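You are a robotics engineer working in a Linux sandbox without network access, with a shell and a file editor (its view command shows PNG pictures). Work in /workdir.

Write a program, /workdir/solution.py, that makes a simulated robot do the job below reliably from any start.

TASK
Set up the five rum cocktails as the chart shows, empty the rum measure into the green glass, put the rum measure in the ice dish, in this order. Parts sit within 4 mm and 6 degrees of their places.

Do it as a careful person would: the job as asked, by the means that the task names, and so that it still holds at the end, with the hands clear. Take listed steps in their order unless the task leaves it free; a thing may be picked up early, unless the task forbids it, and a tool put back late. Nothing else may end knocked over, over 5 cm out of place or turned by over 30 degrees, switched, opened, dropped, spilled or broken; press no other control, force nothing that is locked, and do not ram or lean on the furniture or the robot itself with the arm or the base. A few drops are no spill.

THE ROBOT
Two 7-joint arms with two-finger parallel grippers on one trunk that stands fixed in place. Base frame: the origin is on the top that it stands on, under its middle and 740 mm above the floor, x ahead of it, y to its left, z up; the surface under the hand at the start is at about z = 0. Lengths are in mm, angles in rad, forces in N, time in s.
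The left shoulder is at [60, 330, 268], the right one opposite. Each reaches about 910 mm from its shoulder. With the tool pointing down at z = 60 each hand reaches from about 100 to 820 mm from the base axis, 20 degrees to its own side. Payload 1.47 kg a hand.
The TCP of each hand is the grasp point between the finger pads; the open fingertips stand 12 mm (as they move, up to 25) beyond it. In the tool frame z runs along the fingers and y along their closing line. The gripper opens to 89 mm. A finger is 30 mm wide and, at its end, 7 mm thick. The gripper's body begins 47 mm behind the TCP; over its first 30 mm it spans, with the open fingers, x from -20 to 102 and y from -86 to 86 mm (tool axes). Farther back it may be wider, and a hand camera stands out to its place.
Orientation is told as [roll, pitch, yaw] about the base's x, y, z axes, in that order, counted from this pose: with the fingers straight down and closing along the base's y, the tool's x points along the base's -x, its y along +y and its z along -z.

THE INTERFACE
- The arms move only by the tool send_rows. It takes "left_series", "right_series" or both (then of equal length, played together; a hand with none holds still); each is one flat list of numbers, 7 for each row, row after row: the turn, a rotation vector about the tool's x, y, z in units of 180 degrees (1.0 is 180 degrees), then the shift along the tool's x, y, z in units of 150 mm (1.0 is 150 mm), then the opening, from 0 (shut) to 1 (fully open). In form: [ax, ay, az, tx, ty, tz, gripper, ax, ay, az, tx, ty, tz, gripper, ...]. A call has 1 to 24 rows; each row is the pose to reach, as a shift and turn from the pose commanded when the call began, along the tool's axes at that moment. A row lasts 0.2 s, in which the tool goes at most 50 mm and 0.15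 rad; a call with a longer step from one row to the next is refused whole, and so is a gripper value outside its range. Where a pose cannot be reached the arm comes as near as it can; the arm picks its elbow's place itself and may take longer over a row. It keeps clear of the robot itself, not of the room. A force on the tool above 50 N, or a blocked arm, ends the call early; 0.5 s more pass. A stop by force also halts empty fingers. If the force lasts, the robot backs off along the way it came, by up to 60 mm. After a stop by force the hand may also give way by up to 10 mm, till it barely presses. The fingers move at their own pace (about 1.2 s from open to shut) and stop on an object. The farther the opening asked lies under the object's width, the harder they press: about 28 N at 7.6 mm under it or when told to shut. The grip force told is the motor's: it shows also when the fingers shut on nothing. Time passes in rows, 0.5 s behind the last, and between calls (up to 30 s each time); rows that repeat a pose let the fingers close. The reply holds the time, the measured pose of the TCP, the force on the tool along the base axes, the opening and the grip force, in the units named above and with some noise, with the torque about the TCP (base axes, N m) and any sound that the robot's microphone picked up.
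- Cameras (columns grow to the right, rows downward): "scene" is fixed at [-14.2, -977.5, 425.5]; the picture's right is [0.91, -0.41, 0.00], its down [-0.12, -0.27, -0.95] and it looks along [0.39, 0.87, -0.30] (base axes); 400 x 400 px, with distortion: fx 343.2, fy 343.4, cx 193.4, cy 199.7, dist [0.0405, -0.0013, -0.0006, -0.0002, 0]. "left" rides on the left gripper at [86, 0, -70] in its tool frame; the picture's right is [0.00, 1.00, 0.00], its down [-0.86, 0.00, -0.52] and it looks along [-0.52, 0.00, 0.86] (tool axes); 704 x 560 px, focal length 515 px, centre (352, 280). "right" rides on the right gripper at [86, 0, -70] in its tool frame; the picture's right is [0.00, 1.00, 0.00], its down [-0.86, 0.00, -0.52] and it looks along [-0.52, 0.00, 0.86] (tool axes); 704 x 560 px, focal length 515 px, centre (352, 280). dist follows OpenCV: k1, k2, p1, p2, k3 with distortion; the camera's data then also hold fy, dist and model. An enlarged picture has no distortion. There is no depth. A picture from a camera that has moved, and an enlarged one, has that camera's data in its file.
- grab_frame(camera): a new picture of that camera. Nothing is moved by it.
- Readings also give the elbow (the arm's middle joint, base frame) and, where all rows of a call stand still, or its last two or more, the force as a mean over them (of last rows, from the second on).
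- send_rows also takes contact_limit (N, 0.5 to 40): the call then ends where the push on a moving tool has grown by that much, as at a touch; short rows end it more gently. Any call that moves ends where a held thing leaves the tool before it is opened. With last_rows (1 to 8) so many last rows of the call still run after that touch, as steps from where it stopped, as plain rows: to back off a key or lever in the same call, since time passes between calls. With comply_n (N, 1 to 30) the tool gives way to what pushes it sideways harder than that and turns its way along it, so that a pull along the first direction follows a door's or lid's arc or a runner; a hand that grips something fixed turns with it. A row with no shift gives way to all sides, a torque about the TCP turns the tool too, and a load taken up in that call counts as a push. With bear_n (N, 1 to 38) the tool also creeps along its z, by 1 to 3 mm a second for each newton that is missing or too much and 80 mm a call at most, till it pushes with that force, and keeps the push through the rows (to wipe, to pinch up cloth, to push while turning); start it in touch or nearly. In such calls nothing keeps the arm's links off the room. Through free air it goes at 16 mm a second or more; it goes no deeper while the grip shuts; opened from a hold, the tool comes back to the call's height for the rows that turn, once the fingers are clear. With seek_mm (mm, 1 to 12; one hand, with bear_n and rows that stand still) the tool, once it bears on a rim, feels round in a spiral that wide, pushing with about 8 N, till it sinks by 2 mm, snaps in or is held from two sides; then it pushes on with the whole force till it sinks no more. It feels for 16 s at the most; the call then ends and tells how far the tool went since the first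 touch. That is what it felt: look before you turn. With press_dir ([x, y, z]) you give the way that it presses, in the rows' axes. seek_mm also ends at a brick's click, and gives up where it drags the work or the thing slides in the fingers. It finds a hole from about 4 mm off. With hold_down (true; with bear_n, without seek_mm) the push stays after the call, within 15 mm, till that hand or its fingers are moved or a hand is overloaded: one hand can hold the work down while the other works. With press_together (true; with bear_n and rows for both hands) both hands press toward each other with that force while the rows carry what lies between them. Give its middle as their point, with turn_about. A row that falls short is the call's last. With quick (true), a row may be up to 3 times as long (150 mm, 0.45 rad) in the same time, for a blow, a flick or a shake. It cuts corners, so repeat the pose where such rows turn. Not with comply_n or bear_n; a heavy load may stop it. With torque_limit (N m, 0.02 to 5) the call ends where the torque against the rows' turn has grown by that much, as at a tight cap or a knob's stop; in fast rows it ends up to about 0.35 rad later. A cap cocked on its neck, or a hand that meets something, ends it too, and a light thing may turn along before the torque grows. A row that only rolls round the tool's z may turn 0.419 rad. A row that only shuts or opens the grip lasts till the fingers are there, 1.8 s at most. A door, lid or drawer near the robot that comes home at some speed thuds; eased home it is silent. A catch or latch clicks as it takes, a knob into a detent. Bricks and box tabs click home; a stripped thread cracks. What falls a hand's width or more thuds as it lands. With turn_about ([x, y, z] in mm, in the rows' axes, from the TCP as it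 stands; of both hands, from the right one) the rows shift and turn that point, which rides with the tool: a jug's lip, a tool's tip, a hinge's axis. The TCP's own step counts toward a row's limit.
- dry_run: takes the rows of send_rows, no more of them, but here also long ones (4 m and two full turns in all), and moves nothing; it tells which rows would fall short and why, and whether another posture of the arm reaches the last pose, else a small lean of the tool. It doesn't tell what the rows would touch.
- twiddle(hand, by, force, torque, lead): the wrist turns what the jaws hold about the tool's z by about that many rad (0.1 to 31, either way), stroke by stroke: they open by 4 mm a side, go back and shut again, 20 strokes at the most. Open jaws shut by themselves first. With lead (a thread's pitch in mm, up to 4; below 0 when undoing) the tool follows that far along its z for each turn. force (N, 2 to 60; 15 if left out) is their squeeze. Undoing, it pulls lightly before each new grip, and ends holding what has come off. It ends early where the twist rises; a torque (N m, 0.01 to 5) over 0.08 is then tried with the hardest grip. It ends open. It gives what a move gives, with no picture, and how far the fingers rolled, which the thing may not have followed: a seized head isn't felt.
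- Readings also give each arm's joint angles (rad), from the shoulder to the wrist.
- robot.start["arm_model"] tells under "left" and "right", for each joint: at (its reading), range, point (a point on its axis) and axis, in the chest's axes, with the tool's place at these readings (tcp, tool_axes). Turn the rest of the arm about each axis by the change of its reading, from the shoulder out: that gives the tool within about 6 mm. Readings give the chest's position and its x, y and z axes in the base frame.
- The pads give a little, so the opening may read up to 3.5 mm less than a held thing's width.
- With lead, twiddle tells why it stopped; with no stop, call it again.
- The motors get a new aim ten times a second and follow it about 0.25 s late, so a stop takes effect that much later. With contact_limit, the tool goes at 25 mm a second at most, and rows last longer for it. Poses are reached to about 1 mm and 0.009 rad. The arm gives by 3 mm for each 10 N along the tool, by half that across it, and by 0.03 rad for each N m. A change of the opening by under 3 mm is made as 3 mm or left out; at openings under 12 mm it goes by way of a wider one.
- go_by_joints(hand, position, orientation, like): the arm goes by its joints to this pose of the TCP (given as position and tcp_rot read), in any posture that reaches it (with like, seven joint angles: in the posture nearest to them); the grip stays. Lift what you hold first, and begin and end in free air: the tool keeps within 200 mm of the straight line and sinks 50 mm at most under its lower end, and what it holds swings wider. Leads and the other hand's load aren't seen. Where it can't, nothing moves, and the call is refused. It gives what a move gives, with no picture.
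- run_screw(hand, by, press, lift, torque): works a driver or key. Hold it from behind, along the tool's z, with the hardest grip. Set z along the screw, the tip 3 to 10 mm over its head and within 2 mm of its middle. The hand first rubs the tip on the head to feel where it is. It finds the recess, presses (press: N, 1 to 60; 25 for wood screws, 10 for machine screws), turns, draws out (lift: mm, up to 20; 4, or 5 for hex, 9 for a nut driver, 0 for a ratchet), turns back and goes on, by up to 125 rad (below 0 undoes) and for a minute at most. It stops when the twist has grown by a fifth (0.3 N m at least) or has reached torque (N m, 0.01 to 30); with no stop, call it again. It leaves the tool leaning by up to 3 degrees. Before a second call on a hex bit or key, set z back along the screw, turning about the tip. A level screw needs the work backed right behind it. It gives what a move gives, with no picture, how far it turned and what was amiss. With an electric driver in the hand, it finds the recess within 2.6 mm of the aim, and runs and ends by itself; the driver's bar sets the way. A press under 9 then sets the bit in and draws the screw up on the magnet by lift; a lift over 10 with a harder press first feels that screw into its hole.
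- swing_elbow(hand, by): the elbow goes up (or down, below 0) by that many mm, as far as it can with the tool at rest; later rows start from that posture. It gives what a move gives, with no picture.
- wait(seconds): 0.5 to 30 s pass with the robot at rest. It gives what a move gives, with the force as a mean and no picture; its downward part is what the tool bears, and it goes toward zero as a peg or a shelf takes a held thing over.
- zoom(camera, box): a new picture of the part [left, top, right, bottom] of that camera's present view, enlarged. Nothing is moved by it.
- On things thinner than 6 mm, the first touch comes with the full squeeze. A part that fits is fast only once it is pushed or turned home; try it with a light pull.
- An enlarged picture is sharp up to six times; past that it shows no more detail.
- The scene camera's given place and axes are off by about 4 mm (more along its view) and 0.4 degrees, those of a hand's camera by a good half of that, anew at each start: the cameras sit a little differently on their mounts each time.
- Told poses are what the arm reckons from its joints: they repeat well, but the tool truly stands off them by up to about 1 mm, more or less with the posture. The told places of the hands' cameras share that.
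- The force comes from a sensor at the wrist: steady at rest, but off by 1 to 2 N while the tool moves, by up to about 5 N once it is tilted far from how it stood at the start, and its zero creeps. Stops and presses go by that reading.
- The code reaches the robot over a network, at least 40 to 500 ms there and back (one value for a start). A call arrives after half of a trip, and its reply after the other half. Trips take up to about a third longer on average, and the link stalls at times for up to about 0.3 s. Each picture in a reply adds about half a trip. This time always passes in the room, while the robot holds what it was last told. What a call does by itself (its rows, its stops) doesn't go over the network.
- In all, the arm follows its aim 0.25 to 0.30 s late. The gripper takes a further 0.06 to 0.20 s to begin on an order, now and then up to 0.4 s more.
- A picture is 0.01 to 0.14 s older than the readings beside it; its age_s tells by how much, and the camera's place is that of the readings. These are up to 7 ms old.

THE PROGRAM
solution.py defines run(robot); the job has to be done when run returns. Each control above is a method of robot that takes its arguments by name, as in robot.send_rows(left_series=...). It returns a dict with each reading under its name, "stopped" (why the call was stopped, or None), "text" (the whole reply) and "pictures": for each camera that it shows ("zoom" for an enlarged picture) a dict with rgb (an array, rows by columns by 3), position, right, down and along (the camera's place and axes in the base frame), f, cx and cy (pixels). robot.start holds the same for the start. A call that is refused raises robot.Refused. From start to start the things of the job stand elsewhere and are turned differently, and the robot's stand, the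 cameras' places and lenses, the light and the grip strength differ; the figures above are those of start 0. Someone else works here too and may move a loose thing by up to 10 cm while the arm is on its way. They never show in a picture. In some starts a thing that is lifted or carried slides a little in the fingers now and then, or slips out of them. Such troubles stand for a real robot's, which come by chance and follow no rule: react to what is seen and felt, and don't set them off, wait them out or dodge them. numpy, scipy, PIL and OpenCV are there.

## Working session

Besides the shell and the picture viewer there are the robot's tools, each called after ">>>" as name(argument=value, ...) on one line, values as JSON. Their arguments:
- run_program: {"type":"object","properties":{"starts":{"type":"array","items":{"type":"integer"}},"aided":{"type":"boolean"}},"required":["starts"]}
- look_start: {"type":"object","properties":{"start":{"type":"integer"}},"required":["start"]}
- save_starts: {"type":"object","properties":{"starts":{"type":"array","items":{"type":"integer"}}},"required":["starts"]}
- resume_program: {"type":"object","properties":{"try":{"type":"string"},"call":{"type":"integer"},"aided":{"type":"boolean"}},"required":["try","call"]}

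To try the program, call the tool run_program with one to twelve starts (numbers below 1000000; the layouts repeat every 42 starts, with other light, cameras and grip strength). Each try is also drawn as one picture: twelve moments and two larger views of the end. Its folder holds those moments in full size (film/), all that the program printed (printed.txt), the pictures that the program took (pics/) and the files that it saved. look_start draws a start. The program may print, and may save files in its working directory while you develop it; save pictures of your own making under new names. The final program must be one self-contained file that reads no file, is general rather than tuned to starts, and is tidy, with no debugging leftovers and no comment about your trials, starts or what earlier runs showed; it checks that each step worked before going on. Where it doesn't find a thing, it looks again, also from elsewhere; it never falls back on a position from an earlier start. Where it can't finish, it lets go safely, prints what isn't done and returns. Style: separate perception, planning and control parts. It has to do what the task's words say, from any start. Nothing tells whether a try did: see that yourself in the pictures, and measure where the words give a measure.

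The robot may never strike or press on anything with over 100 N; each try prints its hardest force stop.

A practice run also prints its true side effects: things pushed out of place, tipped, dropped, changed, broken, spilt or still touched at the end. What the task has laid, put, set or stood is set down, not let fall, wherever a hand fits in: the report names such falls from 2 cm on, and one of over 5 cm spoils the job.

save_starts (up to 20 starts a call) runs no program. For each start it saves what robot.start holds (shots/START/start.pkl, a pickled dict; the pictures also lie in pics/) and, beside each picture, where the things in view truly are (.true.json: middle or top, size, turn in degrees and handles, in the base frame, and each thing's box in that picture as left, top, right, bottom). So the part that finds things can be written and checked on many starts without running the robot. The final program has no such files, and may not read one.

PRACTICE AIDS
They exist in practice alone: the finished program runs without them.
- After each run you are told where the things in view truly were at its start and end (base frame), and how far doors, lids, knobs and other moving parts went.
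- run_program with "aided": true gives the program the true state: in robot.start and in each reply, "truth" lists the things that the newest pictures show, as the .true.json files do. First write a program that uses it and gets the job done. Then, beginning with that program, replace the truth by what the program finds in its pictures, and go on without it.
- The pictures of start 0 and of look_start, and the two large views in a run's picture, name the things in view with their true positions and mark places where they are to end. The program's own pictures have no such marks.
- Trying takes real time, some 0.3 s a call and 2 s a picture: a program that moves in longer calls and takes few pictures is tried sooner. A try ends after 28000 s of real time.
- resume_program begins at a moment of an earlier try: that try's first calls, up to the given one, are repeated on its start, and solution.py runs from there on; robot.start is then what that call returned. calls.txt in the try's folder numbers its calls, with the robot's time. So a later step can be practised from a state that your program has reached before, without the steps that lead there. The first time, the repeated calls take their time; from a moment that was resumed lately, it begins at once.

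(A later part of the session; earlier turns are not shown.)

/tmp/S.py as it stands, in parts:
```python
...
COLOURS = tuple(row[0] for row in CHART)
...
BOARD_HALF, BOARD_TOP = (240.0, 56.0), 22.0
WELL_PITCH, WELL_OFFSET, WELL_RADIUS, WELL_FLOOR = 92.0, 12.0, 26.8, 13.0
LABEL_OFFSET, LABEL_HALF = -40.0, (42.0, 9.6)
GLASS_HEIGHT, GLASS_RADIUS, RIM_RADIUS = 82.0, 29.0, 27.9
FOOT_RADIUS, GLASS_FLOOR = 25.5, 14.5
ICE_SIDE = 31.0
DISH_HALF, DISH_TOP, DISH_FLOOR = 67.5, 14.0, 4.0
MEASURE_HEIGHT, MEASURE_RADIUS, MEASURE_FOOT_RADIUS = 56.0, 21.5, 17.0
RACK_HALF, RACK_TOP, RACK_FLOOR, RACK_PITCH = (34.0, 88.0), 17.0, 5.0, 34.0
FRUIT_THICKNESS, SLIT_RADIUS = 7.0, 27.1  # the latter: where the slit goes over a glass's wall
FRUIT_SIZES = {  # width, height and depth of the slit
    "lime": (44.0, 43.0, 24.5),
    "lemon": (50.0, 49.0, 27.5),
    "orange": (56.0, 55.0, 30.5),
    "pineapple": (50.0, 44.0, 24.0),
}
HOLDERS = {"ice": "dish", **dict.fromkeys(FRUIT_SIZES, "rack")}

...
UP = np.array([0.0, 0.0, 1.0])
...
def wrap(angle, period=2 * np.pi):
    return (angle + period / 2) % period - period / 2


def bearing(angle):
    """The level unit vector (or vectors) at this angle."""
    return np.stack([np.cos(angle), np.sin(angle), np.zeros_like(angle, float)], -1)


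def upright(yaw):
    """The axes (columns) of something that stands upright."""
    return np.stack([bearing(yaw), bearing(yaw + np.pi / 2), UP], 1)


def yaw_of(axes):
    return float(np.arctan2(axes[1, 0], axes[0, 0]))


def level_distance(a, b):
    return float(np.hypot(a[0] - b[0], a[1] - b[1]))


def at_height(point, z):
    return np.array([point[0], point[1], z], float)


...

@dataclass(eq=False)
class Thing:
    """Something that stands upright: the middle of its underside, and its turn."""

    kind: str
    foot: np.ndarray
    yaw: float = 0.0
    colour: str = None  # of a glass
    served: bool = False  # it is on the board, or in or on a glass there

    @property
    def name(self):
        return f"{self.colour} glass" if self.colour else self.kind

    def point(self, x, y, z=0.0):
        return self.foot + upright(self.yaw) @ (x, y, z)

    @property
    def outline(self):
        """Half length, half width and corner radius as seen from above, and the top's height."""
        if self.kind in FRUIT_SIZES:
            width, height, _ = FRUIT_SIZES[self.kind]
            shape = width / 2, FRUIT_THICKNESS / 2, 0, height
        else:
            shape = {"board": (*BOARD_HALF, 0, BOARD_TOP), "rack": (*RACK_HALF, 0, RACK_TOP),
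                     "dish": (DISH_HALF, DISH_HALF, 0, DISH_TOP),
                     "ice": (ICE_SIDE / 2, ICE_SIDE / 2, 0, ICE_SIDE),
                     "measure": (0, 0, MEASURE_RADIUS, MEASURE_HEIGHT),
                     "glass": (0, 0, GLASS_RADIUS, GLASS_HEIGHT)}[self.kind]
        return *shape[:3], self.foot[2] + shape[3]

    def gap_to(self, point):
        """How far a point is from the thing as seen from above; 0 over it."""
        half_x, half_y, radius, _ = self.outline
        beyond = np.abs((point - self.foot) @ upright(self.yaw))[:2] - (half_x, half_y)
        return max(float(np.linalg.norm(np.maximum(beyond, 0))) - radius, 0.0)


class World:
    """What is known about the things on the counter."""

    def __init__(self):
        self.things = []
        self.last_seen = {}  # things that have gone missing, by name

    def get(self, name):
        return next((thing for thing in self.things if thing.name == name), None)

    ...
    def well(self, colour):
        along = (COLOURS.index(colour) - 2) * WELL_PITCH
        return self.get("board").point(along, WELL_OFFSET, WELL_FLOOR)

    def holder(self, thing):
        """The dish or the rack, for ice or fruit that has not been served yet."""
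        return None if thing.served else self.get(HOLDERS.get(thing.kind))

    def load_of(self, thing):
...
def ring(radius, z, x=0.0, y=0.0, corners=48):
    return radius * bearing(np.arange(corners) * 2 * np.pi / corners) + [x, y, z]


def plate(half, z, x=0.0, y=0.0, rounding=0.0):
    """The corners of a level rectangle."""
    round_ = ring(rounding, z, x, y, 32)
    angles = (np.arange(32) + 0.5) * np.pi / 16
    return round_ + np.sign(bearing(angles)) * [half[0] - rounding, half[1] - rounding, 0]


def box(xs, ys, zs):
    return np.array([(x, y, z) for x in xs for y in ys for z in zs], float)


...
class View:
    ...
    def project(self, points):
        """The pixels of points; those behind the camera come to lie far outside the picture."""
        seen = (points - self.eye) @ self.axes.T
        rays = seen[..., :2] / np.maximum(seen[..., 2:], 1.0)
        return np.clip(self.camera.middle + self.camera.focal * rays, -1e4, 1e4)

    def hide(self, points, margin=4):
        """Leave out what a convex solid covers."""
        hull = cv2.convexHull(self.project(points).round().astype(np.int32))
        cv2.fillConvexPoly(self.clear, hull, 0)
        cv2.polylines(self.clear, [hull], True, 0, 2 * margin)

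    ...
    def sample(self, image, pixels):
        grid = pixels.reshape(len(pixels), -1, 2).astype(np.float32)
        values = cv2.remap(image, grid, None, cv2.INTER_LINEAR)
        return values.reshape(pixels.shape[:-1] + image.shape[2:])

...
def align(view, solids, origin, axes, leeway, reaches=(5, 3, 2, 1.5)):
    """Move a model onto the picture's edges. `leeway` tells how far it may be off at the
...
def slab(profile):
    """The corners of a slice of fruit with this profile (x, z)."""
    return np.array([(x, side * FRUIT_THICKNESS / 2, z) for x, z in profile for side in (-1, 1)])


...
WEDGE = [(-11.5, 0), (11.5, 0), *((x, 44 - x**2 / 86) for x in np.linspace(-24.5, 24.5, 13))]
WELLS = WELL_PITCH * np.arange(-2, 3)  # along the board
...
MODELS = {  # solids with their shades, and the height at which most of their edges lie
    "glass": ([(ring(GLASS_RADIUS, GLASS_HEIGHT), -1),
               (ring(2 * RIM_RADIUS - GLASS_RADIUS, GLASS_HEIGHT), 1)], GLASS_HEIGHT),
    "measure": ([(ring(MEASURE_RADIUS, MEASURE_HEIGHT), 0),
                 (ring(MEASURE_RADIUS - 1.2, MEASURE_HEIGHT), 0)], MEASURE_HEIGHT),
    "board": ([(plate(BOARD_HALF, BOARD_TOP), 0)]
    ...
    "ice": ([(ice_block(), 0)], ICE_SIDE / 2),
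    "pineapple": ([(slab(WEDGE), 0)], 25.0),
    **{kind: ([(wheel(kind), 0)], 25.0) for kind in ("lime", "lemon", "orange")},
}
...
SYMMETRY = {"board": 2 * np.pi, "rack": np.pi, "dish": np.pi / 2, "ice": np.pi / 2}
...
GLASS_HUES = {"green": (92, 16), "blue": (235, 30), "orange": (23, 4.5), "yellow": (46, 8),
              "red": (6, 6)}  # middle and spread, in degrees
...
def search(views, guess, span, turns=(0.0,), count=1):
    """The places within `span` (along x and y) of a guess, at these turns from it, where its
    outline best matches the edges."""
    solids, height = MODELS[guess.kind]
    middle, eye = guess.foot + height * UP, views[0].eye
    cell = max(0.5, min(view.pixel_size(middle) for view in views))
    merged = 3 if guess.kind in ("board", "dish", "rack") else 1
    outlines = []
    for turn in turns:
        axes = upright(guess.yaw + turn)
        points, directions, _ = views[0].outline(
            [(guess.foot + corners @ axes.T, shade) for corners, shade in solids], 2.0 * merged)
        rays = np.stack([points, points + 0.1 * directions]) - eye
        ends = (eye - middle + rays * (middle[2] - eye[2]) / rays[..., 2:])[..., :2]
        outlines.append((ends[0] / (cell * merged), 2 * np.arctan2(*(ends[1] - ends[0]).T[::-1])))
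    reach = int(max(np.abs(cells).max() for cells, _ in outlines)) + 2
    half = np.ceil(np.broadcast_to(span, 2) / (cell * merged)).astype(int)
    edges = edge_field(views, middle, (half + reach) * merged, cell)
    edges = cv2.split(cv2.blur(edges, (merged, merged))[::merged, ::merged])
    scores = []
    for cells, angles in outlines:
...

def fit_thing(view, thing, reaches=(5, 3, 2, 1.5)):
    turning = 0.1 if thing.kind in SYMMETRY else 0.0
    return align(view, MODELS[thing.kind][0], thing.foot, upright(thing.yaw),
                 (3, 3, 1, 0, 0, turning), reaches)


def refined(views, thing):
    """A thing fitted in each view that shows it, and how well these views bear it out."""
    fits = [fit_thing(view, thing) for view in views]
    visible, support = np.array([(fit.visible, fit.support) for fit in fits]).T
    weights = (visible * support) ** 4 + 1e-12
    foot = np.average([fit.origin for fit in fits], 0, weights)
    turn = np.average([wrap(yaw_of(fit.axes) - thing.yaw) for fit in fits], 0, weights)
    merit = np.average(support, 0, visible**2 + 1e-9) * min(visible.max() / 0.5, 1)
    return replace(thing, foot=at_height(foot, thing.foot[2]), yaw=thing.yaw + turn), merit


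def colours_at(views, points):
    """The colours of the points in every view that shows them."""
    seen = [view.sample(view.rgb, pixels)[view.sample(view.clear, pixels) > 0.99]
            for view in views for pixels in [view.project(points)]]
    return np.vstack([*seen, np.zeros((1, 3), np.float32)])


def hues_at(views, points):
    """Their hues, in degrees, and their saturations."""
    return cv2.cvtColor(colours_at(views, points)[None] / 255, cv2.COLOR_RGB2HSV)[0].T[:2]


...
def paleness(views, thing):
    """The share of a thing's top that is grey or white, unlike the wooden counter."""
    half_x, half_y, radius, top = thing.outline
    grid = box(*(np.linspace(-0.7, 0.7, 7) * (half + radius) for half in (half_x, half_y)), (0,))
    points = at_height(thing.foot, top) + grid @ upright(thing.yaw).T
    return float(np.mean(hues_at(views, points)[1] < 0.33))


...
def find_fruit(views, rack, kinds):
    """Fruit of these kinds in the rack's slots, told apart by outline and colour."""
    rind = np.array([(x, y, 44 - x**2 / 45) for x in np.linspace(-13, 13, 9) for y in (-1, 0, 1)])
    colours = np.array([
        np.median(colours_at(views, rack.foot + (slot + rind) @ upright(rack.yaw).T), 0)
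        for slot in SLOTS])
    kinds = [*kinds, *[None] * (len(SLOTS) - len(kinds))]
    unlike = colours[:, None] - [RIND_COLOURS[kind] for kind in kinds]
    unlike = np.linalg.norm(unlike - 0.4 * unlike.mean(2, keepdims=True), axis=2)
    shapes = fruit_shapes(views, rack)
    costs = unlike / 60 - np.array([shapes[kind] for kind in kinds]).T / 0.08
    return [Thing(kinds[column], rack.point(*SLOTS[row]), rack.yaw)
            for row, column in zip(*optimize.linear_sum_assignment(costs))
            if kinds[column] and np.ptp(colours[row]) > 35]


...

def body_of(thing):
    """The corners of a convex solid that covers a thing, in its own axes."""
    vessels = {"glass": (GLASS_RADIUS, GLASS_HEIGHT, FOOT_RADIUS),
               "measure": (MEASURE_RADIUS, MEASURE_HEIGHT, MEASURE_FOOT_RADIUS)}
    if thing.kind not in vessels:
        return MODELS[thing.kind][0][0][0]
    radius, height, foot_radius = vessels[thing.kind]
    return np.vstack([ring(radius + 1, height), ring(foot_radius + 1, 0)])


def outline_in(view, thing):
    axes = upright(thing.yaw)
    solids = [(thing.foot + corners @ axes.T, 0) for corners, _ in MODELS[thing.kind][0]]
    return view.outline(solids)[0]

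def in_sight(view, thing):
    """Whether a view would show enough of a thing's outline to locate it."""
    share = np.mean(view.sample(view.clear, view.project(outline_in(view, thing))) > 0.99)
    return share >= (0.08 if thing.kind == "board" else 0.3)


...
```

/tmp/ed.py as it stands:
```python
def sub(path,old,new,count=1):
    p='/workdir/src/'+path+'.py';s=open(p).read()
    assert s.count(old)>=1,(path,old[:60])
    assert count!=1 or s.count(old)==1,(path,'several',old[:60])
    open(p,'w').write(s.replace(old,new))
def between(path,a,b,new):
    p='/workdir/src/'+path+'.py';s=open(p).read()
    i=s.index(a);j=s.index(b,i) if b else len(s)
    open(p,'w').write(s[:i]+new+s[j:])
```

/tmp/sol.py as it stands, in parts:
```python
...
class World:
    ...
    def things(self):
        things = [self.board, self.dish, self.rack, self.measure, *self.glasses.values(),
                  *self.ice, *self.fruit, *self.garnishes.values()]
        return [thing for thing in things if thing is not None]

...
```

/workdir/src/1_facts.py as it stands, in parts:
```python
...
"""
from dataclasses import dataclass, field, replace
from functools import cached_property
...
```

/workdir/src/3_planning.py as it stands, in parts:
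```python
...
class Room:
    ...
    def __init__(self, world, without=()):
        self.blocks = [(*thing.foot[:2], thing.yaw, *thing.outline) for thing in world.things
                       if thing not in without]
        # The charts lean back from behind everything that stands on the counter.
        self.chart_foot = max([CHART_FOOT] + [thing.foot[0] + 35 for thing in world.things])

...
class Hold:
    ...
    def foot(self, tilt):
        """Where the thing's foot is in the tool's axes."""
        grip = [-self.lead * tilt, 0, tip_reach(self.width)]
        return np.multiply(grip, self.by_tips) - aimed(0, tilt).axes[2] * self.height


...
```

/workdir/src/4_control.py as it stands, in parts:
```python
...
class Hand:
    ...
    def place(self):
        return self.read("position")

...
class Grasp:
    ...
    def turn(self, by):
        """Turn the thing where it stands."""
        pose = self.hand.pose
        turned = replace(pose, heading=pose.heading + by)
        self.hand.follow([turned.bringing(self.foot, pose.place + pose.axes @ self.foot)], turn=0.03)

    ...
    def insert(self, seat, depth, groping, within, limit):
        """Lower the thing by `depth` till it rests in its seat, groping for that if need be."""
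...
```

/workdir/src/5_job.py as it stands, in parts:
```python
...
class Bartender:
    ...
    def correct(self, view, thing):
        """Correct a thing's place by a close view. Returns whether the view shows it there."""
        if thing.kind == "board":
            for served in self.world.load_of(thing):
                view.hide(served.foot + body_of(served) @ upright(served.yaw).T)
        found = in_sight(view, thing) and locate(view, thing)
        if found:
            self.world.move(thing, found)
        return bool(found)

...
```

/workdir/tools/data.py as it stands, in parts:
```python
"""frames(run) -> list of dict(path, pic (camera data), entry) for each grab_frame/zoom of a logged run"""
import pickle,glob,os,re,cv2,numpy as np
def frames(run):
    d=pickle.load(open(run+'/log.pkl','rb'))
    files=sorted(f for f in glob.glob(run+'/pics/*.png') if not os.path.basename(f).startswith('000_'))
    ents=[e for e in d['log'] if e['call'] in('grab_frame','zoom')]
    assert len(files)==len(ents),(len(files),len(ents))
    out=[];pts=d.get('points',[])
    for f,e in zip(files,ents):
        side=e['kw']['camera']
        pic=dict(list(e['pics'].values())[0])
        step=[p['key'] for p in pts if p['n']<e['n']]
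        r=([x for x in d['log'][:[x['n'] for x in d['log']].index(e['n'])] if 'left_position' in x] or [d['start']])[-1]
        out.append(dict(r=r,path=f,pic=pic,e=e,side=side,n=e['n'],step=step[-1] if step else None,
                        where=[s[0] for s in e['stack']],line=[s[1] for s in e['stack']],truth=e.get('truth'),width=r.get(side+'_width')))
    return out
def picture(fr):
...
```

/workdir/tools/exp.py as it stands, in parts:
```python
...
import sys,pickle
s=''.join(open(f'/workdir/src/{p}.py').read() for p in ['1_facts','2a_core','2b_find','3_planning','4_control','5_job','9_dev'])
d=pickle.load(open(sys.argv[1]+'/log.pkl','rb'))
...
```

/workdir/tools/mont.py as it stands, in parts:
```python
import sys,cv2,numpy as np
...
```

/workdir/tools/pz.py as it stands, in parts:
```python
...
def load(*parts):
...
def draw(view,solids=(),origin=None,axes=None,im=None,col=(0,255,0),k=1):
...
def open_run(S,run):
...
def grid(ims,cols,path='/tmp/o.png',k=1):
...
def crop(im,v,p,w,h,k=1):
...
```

View /tmp/o.png

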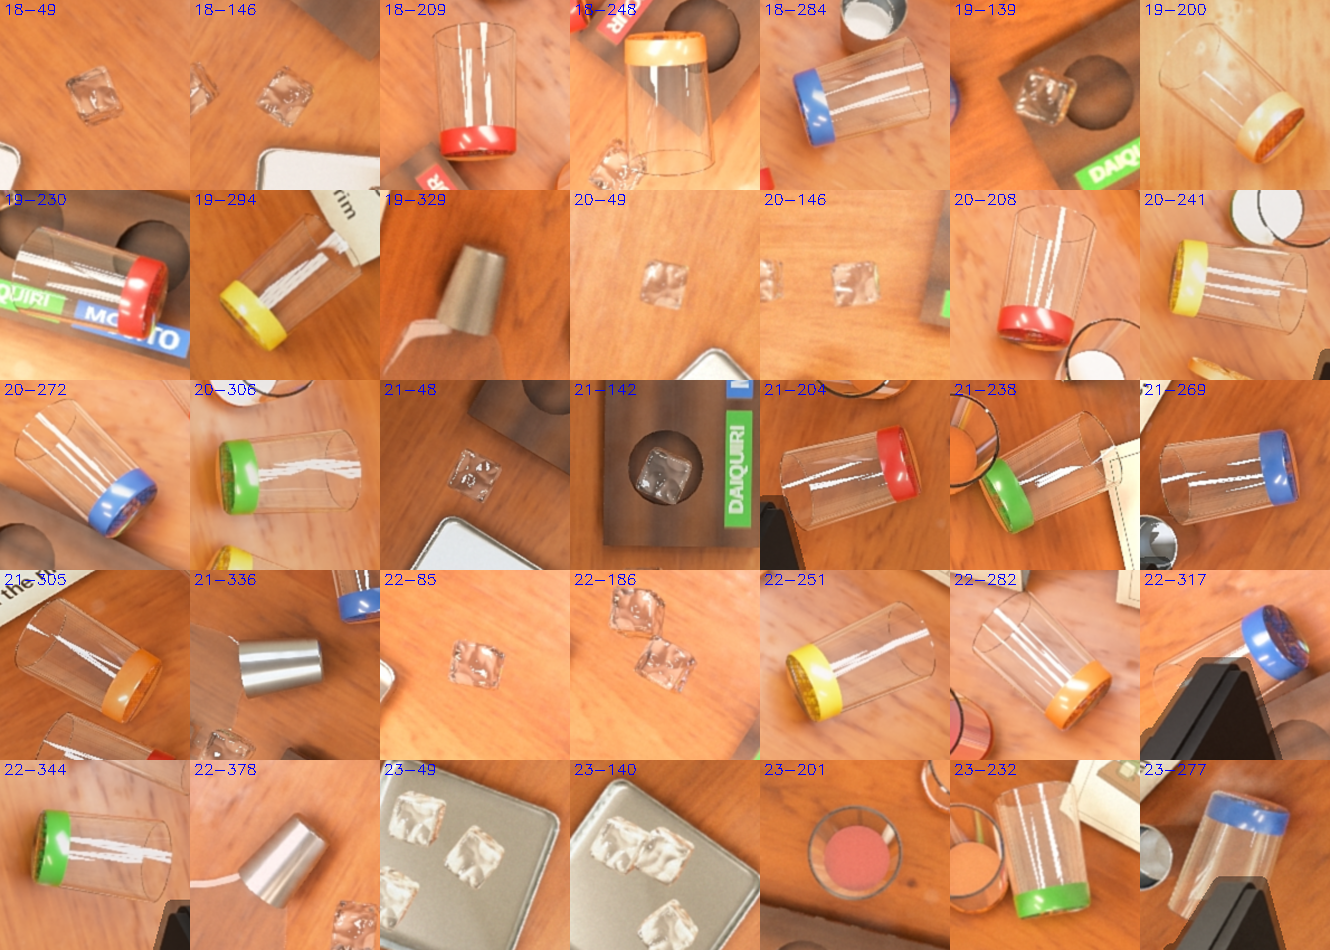

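```bash
cd /workdir && python3 - <<'E'
import sys;sys.path.insert(0,'/tmp')
from ed import *
sub('1_facts','''RACK_HALF, RACK_TOP''','''VESSELS = {  # height, and the radii of the rim and the foot
    "glass": (GLASS_HEIGHT, GLASS_RADIUS, FOOT_RADIUS),
    "measure": (MEASURE_HEIGHT, MEASURE_RADIUS, MEASURE_FOOT_RADIUS),
}
RACK_HALF, RACK_TOP''',0) if 0 else None
sub('1_facts','''HOLDERS = {''','''VESSELS = {  # height, and the radii of the rim and of the foot
    "glass": (GLASS_HEIGHT, GLASS_RADIUS, FOOT_RADIUS),
    "measure": (MEASURE_HEIGHT, MEASURE_RADIUS, MEASURE_FOOT_RADIUS),
}
HOLDERS = {''')
sub('1_facts','np.arctan2(axes[1, 0], axes[0, 0])','np.arctan2(-axes[0, 1], axes[1, 1])')
between('1_facts','@dataclass(eq=False)\nclass Thing','class World','''@dataclass(eq=False)
class Thing:
    """Something on the counter: the middle of its underside, and its turn."""

    kind: str
    foot: np.ndarray
    yaw: float = 0.0
    colour: str = None  # of a glass
    served: bool = False  # it is on the board, or in or on a glass there
    lean: float = 0.0  # of a vessel that has fallen over, with its mouth toward the yaw

    @property
    def name(self):
        return f"{self.colour} glass" if self.colour else self.kind

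    @property
    def shape(self):
        return f"lying {self.kind}" if self.lean else self.kind

    @property
    def axes(self):
        return Rotation.from_euler("ZY", [self.yaw, self.lean]).as_matrix()

    def point(self, x, y, z=0.0):
        return self.foot + self.axes @ (x, y, z)

    def placed(self, points):
        """Points that are given in the thing's own axes."""
        return self.foot + points @ self.axes.T

    def fallen_over(self):
        """This vessel lying on its side."""
        height, radius, foot_radius = VESSELS[self.kind]
        return replace(self, foot=self.foot + foot_radius * UP, served=False,
                       lean=np.pi / 2 - (radius - foot_radius) / height)

    @property
    def middle(self):
        """The middle of the outline."""
        return self.point(0, 0, VESSELS[self.kind][0] / 2) if self.lean else self.foot

    @property
    def outline(self):
        """Half length, half width and corner radius as seen from above, and the top's height."""
        if self.kind in VESSELS:
            height, radius, _ = VESSELS[self.kind]
            shape = (height / 2, radius, 0, radius + 4) if self.lean else (0, 0, radius, height)
        elif self.kind in FRUIT_SIZES:
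            width, height, _ = FRUIT_SIZES[self.kind]
            shape = width / 2, FRUIT_THICKNESS / 2, 0, height
        else:
            shape = {"board": (*BOARD_HALF, 0, BOARD_TOP), "rack": (*RACK_HALF, 0, RACK_TOP),
                     "dish": (DISH_HALF, DISH_HALF, 0, DISH_TOP),
                     "ice": (ICE_SIDE / 2, ICE_SIDE / 2, 0, ICE_SIDE)}[self.kind]
        return *shape[:3], self.foot[2] + shape[3]

    def gap_to(self, point):
        """How far a point is from the thing as seen from above; 0 over it."""
        half_x, half_y, radius, _ = self.outline
        beyond = np.abs((point - self.middle) @ upright(self.yaw))[:2] - (half_x, half_y)
        return max(float(np.linalg.norm(np.maximum(beyond, 0))) - radius, 0.0)


''')
sub('1_facts','''        """The dish or the rack, for ice or fruit that has not been served yet."""
        return None if thing.served else self.get(HOLDERS.get(thing.kind))
''','''        """The dish or the rack, for ice or fruit that is still in it."""
        holder = self.get(HOLDERS.get(thing.kind))
        return holder if holder and not thing.served and holder.gap_to(thing.foot) == 0 else None

    def floor_at(self, point, size):
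        """The height of what would carry a small thing of this size at a place."""
        board, dish = self.get("board"), self.get("dish")
        if board and board.gap_to(point) == 0:
            off_well = min(level_distance(point, self.well(colour)) for colour in COLOURS)
            return WELL_FLOOR if off_well < WELL_RADIUS - size / 2 else BOARD_TOP
        return DISH_FLOOR if dish and dish.gap_to(point) == 0 else 0.0
''')
sub('2b_find','''    "pineapple": ([(slab(WEDGE), 0)], 25.0),
''','''    "lying glass": ([(np.vstack([ring(FOOT_RADIUS, 0), ring(26.1, GLASS_FLOOR)]), 0),
                     (np.vstack([ring(FOOT_RADIUS, 0), ring(GLASS_RADIUS, GLASS_HEIGHT)]), 0)], 0.0),
    "lying measure": ([(np.vstack([ring(MEASURE_FOOT_RADIUS, 0),
                                   ring(MEASURE_RADIUS, MEASURE_HEIGHT)]), 0)], 0.0),
    "pineapple": ([(slab(WEDGE), 0)], 25.0),
''')
sub('2b_find','''    solids, height = MODELS[guess.kind]''','''    solids, height = MODELS[guess.shape]''')
sub('2b_find','''        axes = upright(guess.yaw + turn)
        points, directions, _ = views[0].outline(
            [(guess.foot + corners @ axes.T, shade) for corners, shade in solids], 2.0 * merged)
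''','''        turned = replace(guess, yaw=guess.yaw + turn)
        points, directions, _ = views[0].outline(
            [(turned.placed(corners), shade) for corners, shade in solids], 2.0 * merged)
''')
sub('2b_find','''merged = 3 if guess.kind in ("board", "dish", "rack") else 1''','''merged = 3 if guess.kind in ("board", "dish", "rack") else 2 if guess.lean else 1''')
between('2b_find','def fit_thing','def refined','''def fit_thing(view, thing, reaches=(5, 3, 2, 1.5)):
    leeway = (3, 3, 1, 0, 0, 0.1 if thing.kind in SYMMETRY else 0.0)
    if thing.lean:
        leeway = (3, 3, 3, 0.1, 0.03, 0)
    return align(view, MODELS[thing.shape][0], thing.foot, thing.axes, leeway, reaches)


''')
sub('2b_find','points = at_height(thing.foot, top) + grid','points = at_height(thing.middle, top) + grid')
sub('2b_find','''colours_at(views, rack.foot + (slot + rind) @ upright(rack.yaw).T)''','''colours_at(views, rack.placed(slot + rind))''')
between('2b_find','def body_of','def in_sight','''def body_of(thing):
    """The corners of a convex solid that covers a thing, in its own axes."""
    if thing.kind not in VESSELS:
        return MODELS[thing.kind][0][0][0]
    height, radius, foot_radius = VESSELS[thing.kind]
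    return np.vstack([ring(radius + 1, height), ring(foot_radius + 1, 0)])


def outline_in(view, thing):
    return view.outline([(thing.placed(corners), 0) for corners, _ in MODELS[thing.shape][0]])[0]


''')
sub('5_job','served.foot + body_of(served) @ upright(served.yaw).T','served.placed(body_of(served))')
sub('3_planning','(*thing.foot[:2], thing.yaw, *thing.outline)','(*thing.middle[:2], thing.yaw, *thing.outline)')
sub('2b_find','''def body_of(thing):''','''def tiles(views, area, size):
    """Squares that cover an area, each with the view that shows it best."""
    middle, span = area
    counts = np.ceil(np.broadcast_to(span, 2) / size - 0.5).astype(int)
    for tile in middle + size * box(*(range(-count, count + 1) for count in counts), (0,)):
        spots = tile + size * box(*[np.linspace(-0.5, 0.5, 5)] * 2, (0,))
        shares = [view.sample(view.clear, view.project(spots)).mean() for view in views]
        best = np.argmax([share * (view.eye[2] / np.linalg.norm(view.eye - tile)) ** 2
                          for view, share in zip(views, shares)])
        if shares[best] > 0.2:
            yield tile, views[best]


def lifted(thing, view, by):
    """What looks the same in a view but lies higher."""
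    ray = view.eye - thing.foot
    return replace(thing, foot=thing.foot + ray * by / ray[2])


def find_lying(world, views, area, vessel):
    """What looks like a vessel that has fallen over, with how much it does, best first."""
    guesses = []
    for tile, view in tiles(views, area, 160):
        lying = replace(vessel, foot=tile, lean=0.0).fallen_over()
        for guess, score in search([view], lying, 84, np.radians(np.arange(0, 360, 6)), 3):
            floor = world.floor_at(guess.point(0, 0, 20), 60)
            guesses.append((score, lifted(guess, view, floor)))
    found = []
    for score, guess in sorted(guesses, key=lambda pair: -pair[0])[:16]:
        thing, merit = refined(views, guess)
        found.append((thing, merit, score, likeness(views, thing)))
    return sorted(found, key=lambda pair: -pair[1] * (0.4 + 0.6 * pair[3]))


def likeness(views, lying):
    """How much of the side of a lying vessel shows the colour that it should."""
    if lying.kind == "measure":
        return paleness(views, lying)
    band = np.vstack([ring(FOOT_RADIUS, z)[18:31] for z in (3, 7, 11)])
    hue, saturation = hues_at(views, lying.placed(band))
    middle, spread = GLASS_HUES[lying.colour]
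    return float(np.mean((np.abs(wrap(hue - middle, 360)) < 2.5 * spread) & (saturation > 0.3)))


def body_of(thing):''')
E
cat > /tmp/d3.py <<'E'
import sys,time;sys.path.insert(0,'/workdir/tools')
from pz import *
from multiprocessing import Pool
S=load('1_facts','2a_core','2b_find');S.print=lambda *a:0
D=pickle.load(open('/tmp/drops.pkl','rb'))
def world_at(run,n):
    L=pickle.load(open(run+'/log.pkl','rb'))['log'];w=S.World();T={}
    for e in L[:n]:
        for x in e.get('truth') or []:
            if x['name'] in('tasting board','ice dish','garnish rack','rum measure') or x['name'].endswith('glass'): T[x['name']]=x
    for n,x in T.items():
        k={'tasting board':'board','ice dish':'dish','garnish rack':'rack','rum measure':'measure'}.get(n,'glass')
        if x['tilt']<5 and x['centre'][2]<60: w.things.append(S.Thing(k,np.array([*x['centre'][:2],0.]),np.radians(x['yaw']),n.split()[0] if k=='glass' else None))
    return w
def job(d):
    F=open_run(S,d['run']);V=[F[n]['view']() for n in d['frames']];w=world_at(d['run'],d['frames'][0])
    g='glass' in d['name'];was=S.Thing('glass' if g else 'measure',d['spot'],0,d['name'].split()[0] if g else None)
    t0=time.time();R=S.find_lying(w,V[:int(sys.argv[1])],(d['spot'],230),was)
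    return f"{d['run'][-2:]}-{d['n']} {d['name'][:6]} {time.time()-t0:.0f}s "+' | '.join(f"e{np.hypot(*(r[0].middle-d['t']['centre'])[:2]):.0f} m{r[1]:.2f} s{r[2]:.2f} c{r[3]:.2f}" for r in R[:4])
if __name__=='__main__':
  with Pool(2) as P: print(*P.map(job,[d for d in D if d['t'] and d['t']['tilt']>80 and ('glass' in d['name'] or d['name']=='measure')]),sep='\n')
E
python3 /tmp/d3.py 3
```

```text
18-209 red gl 8s e1 m0.46 s0.40 c0.89 | e252 m0.36 s0.29 c0.00 | e221 m0.36 s0.36 c0.00 | e202 m0.35 s0.31 c0.00
18-248 orange 7s e11 m0.34 s0.36 c0.97 | e129 m0.38 s0.37 c0.72 | e239 m0.26 s0.34 c0.95 | e210 m0.29 s0.36 c0.74
18-284 blue g 7s e3 m0.58 s0.47 c0.80 | e64 m0.40 s0.36 c0.70 | e204 m0.64 s0.45 c0.00 | e100 m0.55 s0.37 c0.00
19-200 orange 7s e336 m0.29 s0.29 c0.86 | e414 m0.25 s0.32 c0.98 | e215 m0.30 s0.29 c0.64 | e275 m0.27 s0.31 c0.77
19-230 red gl 7s e1 m0.53 s0.41 c0.84 | e174 m0.59 s0.35 c0.00 | e254 m0.50 s0.32 c0.00 | e14 m0.35 s0.30 c0.27
19-294 yellow 7s e3 m0.43 s0.45 c0.93 | e200 m0.40 s0.35 c0.36 | e200 m0.40 s0.32 c0.35 | e247 m0.27 s0.32 c0.77
19-329 measur 4s e169 m0.51 s0.46 c1.00 | e160 m0.45 s0.44 c1.00 | e345 m0.41 s0.45 c0.80 | e2 m0.55 s0.50 c0.39
20-208 red gl 7s e4 m0.54 s0.39 c0.83 | e4 m0.53 s0.41 c0.82 | e5 m0.37 s0.31 c0.84 | e155 m0.53 s0.49 c0.25
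20-241 yellow 7s e148 m0.51 s0.41 c0.40 | e2 m0.46 s0.41 c0.44 | e148 m0.60 s0.35 c0.00 | e154 m0.55 s0.41 c0.00
20-272 blue g 7s e4 m0.68 s0.48 c0.76 | e105 m0.51 s0.33 c0.00 | e373 m0.49 s0.37 c0.00 | e285 m0.49 s0.39 c0.00
20-306 green  7s e2 m0.51 s0.35 c0.85 | e90 m0.53 s0.37 c0.49 | e89 m0.49 s0.29 c0.51 | e214 m0.65 s0.47 c0.00
21-204 red gl 7s e6 m0.46 s0.46 c0.97 | e21 m0.41 s0.33 c0.23 | e130 m0.41 s0.36 c0.01 | e180 m0.35 s0.32 c0.07
21-238 green  8s e3 m0.50 s0.33 c0.97 | e5 m0.44 s0.46 c0.94 | e136 m0.60 s0.46 c0.00 | e286 m0.47 s0.43 c0.00
21-269 blue g 8s e8 m0.46 s0.48 c0.73 | e201 m0.60 s0.46 c0.00 | e160 m0.49 s0.33 c0.00 | e4 m0.46 s0.37 c0.00
21-305 orange 8s e2 m0.63 s0.47 c0.96 | e2 m0.43 s0.32 c0.96 | e306 m0.34 s0.29 c0.97 | e76 m0.62 s0.47 c0.00
21-336 measur 5s e1 m0.62 s0.48 c0.83 | e120 m0.38 s0.37 c1.00 | e349 m0.55 s0.35 c0.25 | e1 m0.32 s0.35 c0.86
22-251 yellow 7s e2 m0.56 s0.38 c0.75 | e134 m0.53 s0.38 c0.00 | e221 m0.37 s0.33 c0.28 | e164 m0.35 s0.37 c0.24
22-282 orange 8s e7 m0.37 s0.41 c0.67 | e298 m0.29 s0.40 c0.96 | e151 m0.58 s0.47 c0.00 | e349 m0.23 s0.33 c0.98
22-317 blue g 7s e2 m0.66 s0.47 c0.84 | e66 m0.42 s0.36 c0.84 | e205 m0.56 s0.43 c0.00 | e315 m0.48 s0.45 c0.00
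22-344 green  7s e92 m0.52 s0.34 c0.79 | e4 m0.44 s0.39 c0.84 | e239 m0.58 s0.38 c0.00 | e304 m0.48 s0.44 c0.00
22-378 measur 5s e211 m0.64 s0.43 c0.77 | e1 m0.62 s0.42 c0.79 | e210 m0.57 s0.44 c0.89 | e271 m0.52 s0.41 c1.00
23-232 green  7s e2 m0.58 s0.48 c0.92 | e3 m0.41 s0.36 c0.00 | e187 m0.39 s0.34 c0.00 | e258 m0.39 s0.30 c0.00
23-277 blue g 7s e3 m0.58 s0.46 c0.71 | e5 m0.49 s0.38 c0.00 | e6 m0.48 s0.34 c0.00 | e3 m0.45 s0.40 c0.00
```

```bash
cd /workdir && cat > /tmp/d4.py <<'E'
import sys,time;sys.path.insert(0,'/workdir/tools')
from pz import *
S=load('1_facts','2a_core','2b_find');S.print=lambda *a:0
D=pickle.load(open('/tmp/drops.pkl','rb'));ims=[]
for d in D:
    if f"{d['run'][-2:]}-{d['n']}" in sys.argv[1:]:
        F=open_run(S,d['run']);t=d['t'];c=np.array(t['centre']);V=[F[n]['view']() for n in d['frames']]
        best=None
        for yaw in np.radians(np.arange(0,360,5)):
            th=S.Thing('glass',c-[0,0,27.3]-41*S.bearing(yaw),yaw,d['name'].split()[0]).fallen_over()
            th,m=S.refined(V,th)
            if np.hypot(*(th.middle-c)[:2])<6 and (not best or m*S.likeness(V,th)>best[1]): best=th,m*S.likeness(V,th),m
        th=best[0];print(d['n'],best[1:],th.middle-c,[round(S.fit_thing(v,th).support,2) for v in V])
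        for v in V:
            im=draw(v,S.MODELS[th.shape][0],th.foot,th.axes,k=2,col=(255,0,0));ims.append(crop(im,v,c,320,320,2))
grid([ims[i+3*j] for i in range(3) for j in range(len(ims)//3)],len(ims)//3)
E
python3 /tmp/d4.py 18-248 19-200 22-282 20-241
```

```text
248 (np.float64(0.3947845156306408), np.float64(0.4196808364361767)) [-1.65  1.69 -0.05] [0.48, 0.44, 0.38]
200 (np.float64(0.3584209444446209), np.float64(0.37428027826960414)) [-1.42  0.74 -0.05] [0.39, 0.36, 0.4]
241 (np.float64(0.2462480343807654), np.float64(0.5811453611386064)) [ 1.31  1.92 -0.05] [0.45, 0.45, 0.62]
282 (np.float64(0.3441837037968373), np.float64(0.5076709631003351)) [ 1.45  1.34 -0.05] [0.48, 0.56, 0.47]
```

View /tmp/o.png

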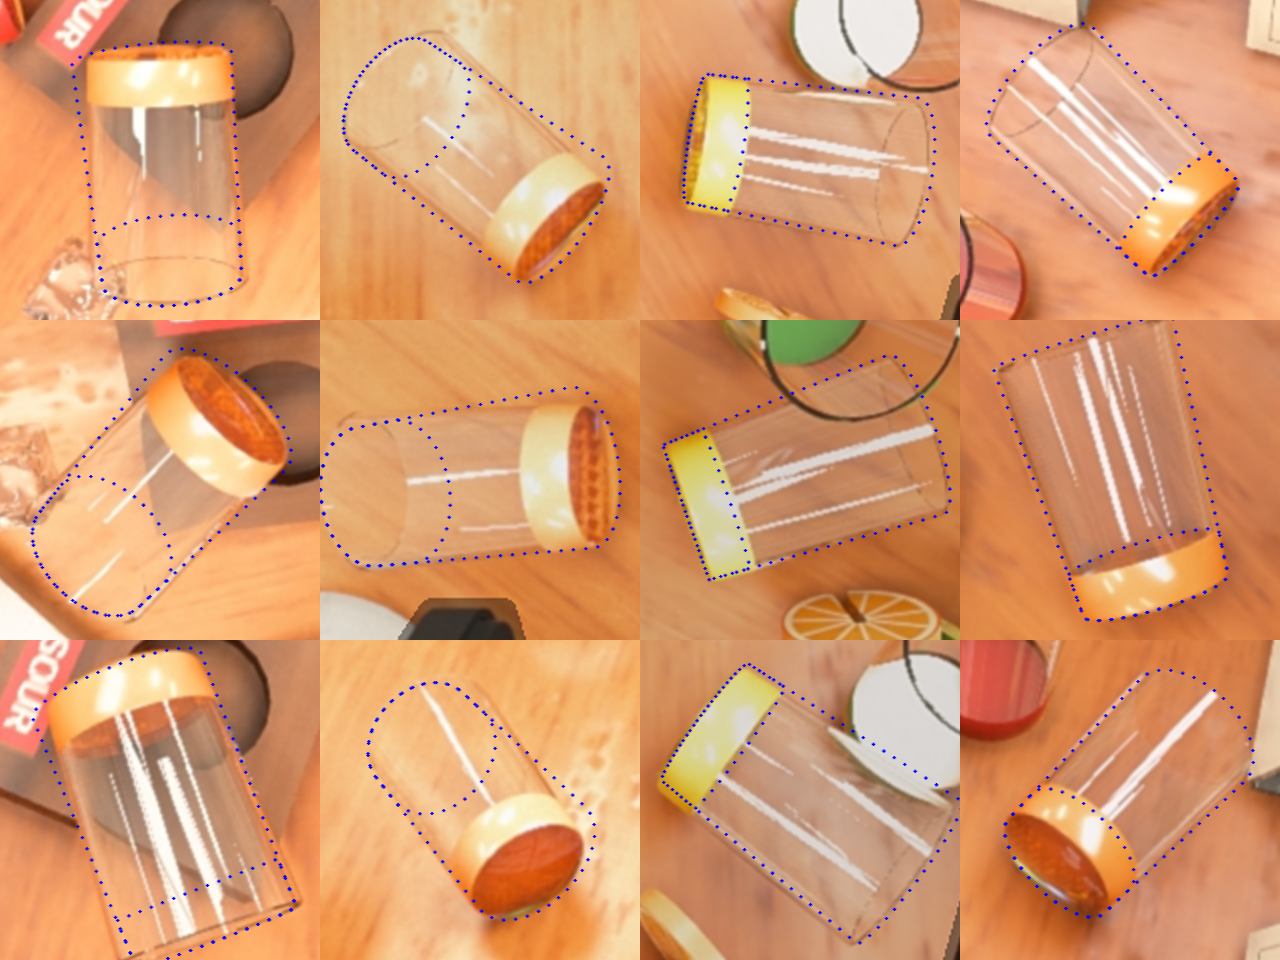

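```bash
cd /workdir && python3 - <<'E'
import sys;sys.path.insert(0,'/tmp')
from ed import *
between('2b_find','    "lying glass"','    "lying measure"','''    "lying glass": ([(ring(FOOT_RADIUS, 0), 0), (ring(26.1, GLASS_FLOOR), 0),
                     (np.vstack([ring(FOOT_RADIUS, 0), ring(GLASS_RADIUS, GLASS_HEIGHT)]), 0)], 0.0),
''')
between('2b_find','def find_lying','def body_of','''def without_known(world, view):
    """A copy of a view that leaves out the known things; of the board, only its labels."""
    view = copy(view)
    view.clear = view.clear.copy()
    for thing in world.things:
        if thing.kind == "board":
            for x in WELLS:
                view.hide(thing.placed(plate(LABEL_HALF, BOARD_TOP, x, LABEL_OFFSET)), 2)
        elif thing.kind in ("dish", "rack"):
            half, top = thing.outline[:2], thing.outline[3]
            view.hide(thing.placed(np.vstack([plate(half, 0), plate(half, top)])), 2)
        else:
            view.hide(thing.placed(body_of(thing)), 2)
    return view


def stands_out(views, lying):
    """How much a lying measure, or the coloured base of a lying glass, is of one colour, the
    right one, and unlike what is about it."""
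    def colours(view, xs, ys, zs):
        return colours_at([view], lying.placed(box(xs, ys, zs)))

    height, _, radius = VESSELS[lying.kind]
    length = GLASS_FLOOR if lying.kind == "glass" else height
    along, top = np.linspace(0.2, 0.8, 4) * length, np.linspace(-0.7, 0.7, 9) * radius
    scores = []
    for view in views:
        own = np.vstack([colours(view, [-np.sqrt(radius**2 - y**2)], [y], along)[:-1] for y in top])
        if len(own) < 18:
            continue
        about = [colours(view, [0], [side * (radius + 9)], along) for side in (-1, 1)]
        about += [colours(view, [-radius], top, [z]) for z in (-7, length + 7)]
        colour = np.median(own, 0)
        contrast = np.mean([min(np.median(np.linalg.norm(others - colour, axis=1)) / 45, 1)
                            for others in about])
        hue, saturation = cv2.cvtColor(own[None] / 255, cv2.COLOR_RGB2HSV)[0].T[:2]
        right = saturation < 0.4
        if lying.colour:
            middle, spread = GLASS_HUES[lying.colour]
            right = (np.abs(wrap(hue - middle - 5, 360)) < spread + 14) & (saturation > 0.25)
        scores.append(contrast * right.mean())
    return float(np.mean(scores or 0))


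def find_lying(world, views, area, vessel):
    """What looks like a vessel that has fallen over, with how much it does, best first."""
    guesses, views = [], [without_known(world, view) for view in views]
    for tile, view in tiles(views, area, 160):
        lying = replace(vessel, foot=tile, lean=0.0).fallen_over()
        for guess, score in search([view], lying, 84, np.radians(np.arange(0, 360, 6)), 12):
            guess = lifted(guess, view, world.floor_at(guess.point(0, 0, 20), 60))
            guesses.append((score * stands_out(views, guess), guess))
    found = []
    for score, guess in sorted(guesses, key=lambda pair: -pair[0])[:8]:
        thing, merit = refined(views, guess)
        found.append((thing, merit, score, stands_out(views, thing)))
    return sorted(found, key=lambda pair: -pair[1] * pair[3])


''')
sub('1_facts','from dataclasses import dataclass, field, replace','from copy import copy\nfrom dataclasses import dataclass, replace')
E
grep -n "field(" src/*.py; python3 /tmp/d3.py 3
```

```text
src/2b_find.py:64:def edge_field(views, middle, size, cell):
src/2b_find.py:109:    edges = edge_field(views, middle, (half + reach) * merged, cell)
18-209 red gl 8s e1 m0.40 s0.31 c0.90 | e13 m0.27 s0.20 c0.92 | e94 m0.25 s0.19 c0.89 | e66 m0.21 s0.22 c0.85
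18-248 orange 7s e3 m0.47 s0.29 c0.78 | e13 m0.34 s0.28 c0.93 | e20 m0.26 s0.22 c0.87 | e223 m0.20 s0.19 c0.86
18-284 blue g 7s e3 m0.47 s0.34 c0.84 | e65 m0.35 s0.25 c0.76 | e164 m0.10 s0.00 c0.00 | e213 m0.16 s0.00 c0.00
19-200 orange 7s e14 m0.36 s0.21 c0.90 | e355 m0.35 s0.20 c0.74 | e205 m0.25 s0.25 c0.98 | e336 m0.31 s0.22 c0.77
19-230 red gl 7s e1 m0.47 s0.28 c0.81 | e165 m0.34 s0.24 c0.95 | e32 m0.29 s0.24 c0.90 | e17 m0.29 s0.24 c0.79
19-294 yellow 7s e3 m0.35 s0.41 c0.97 | e360 m0.54 s0.14 c0.47 | e65 m0.19 s0.23 c0.98 | e243 m0.17 s0.13 c0.88
19-329 measur 5s e2 m0.55 s0.50 c1.00 | e180 m0.53 s0.32 c0.85 | e5 m0.41 s0.37 c1.00 | e169 m0.51 s0.36 c0.80
20-208 red gl 7s e4 m0.47 s0.28 c0.80 | e4 m0.44 s0.26 c0.80 | e4 m0.28 s0.26 c0.87 | e6 m0.30 s0.21 c0.80
20-241 yellow 7s e2 m0.43 s0.25 c0.65 | e66 m0.22 s0.12 c0.63 | e40 m0.22 s0.11 c0.54 | e105 m0.20 s0.10 c0.49
20-272 blue g 7s e4 m0.58 s0.34 c0.79 | e64 m0.32 s0.18 c0.78 | e10 m0.32 s0.08 c0.25 | e291 m0.11 s0.00 c0.00
20-306 green  7s e2 m0.44 s0.26 c0.92 | e176 m0.21 s0.11 c0.50 | e200 m0.23 s0.08 c0.33 | e148 m0.29 s0.06 c0.20
21-204 red gl 7s e3 m0.47 s0.40 c0.95 | e21 m0.33 s0.19 c0.80 | e26 m0.24 s0.20 c0.95 | e19 m0.23 s0.19 c0.82
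21-238 green  7s e4 m0.37 s0.39 c0.95 | e10 m0.32 s0.12 c0.35 | e22 m0.17 s0.18 c0.54 | e15 m0.32 s0.04 c0.03
21-269 blue g 7s e4 m0.50 s0.38 c0.95 | e4 m0.30 s0.12 c0.76 | e9 m0.34 s0.12 c0.60 | e62 m0.19 s0.20 c0.81
21-305 orange 7s e2 m0.54 s0.41 c0.97 | e117 m0.30 s0.26 c0.82 | e200 m0.23 s0.27 c0.91 | e205 m0.23 s0.30 c0.90
21-336 measur 4s e1 m0.62 s0.48 c1.00 | e1 m0.32 s0.34 c0.98 | e321 m0.31 s0.26 c0.87 | e118 m0.41 s0.23 c0.64
22-251 yellow 7s e1 m0.53 s0.29 c0.78 | e66 m0.29 s0.17 c0.74 | e216 m0.20 s0.23 c0.62 | e217 m0.21 s0.12 c0.53
22-282 orange 7s e6 m0.33 s0.30 c0.86 | e9 m0.28 s0.25 c0.92 | e139 m0.30 s0.21 c0.69 | e186 m0.28 s0.22 c0.70
22-317 blue g 7s e2 m0.56 s0.35 c0.81 | e66 m0.35 s0.29 c0.85 | e24 m0.28 s0.03 c0.18 | e14 m0.36 s0.03 c0.11
22-344 green  7s e4 m0.37 s0.22 c0.84 | e15 m0.17 s0.09 c0.61 | e176 m0.25 s0.08 c0.39 | e62 m0.15 s0.12 c0.55
22-378 measur 5s e1 m0.62 s0.42 c1.00 | e5 m0.47 s0.37 c1.00 | e209 m0.56 s0.29 c0.72 | e2 m0.39 s0.40 c0.97
23-232 green  7s e2 m0.52 s0.36 c0.97 | e21 m0.23 s0.17 c0.58 | e64 m0.13 s0.19 c0.74 | e29 m0.16 s0.12 c0.49
23-277 blue g 7s e2 m0.49 s0.30 c0.84 | e65 m0.31 s0.19 c0.81 | e13 m0.28 s0.16 c0.71 | e30 m0.16 s0.05 c0.34
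```

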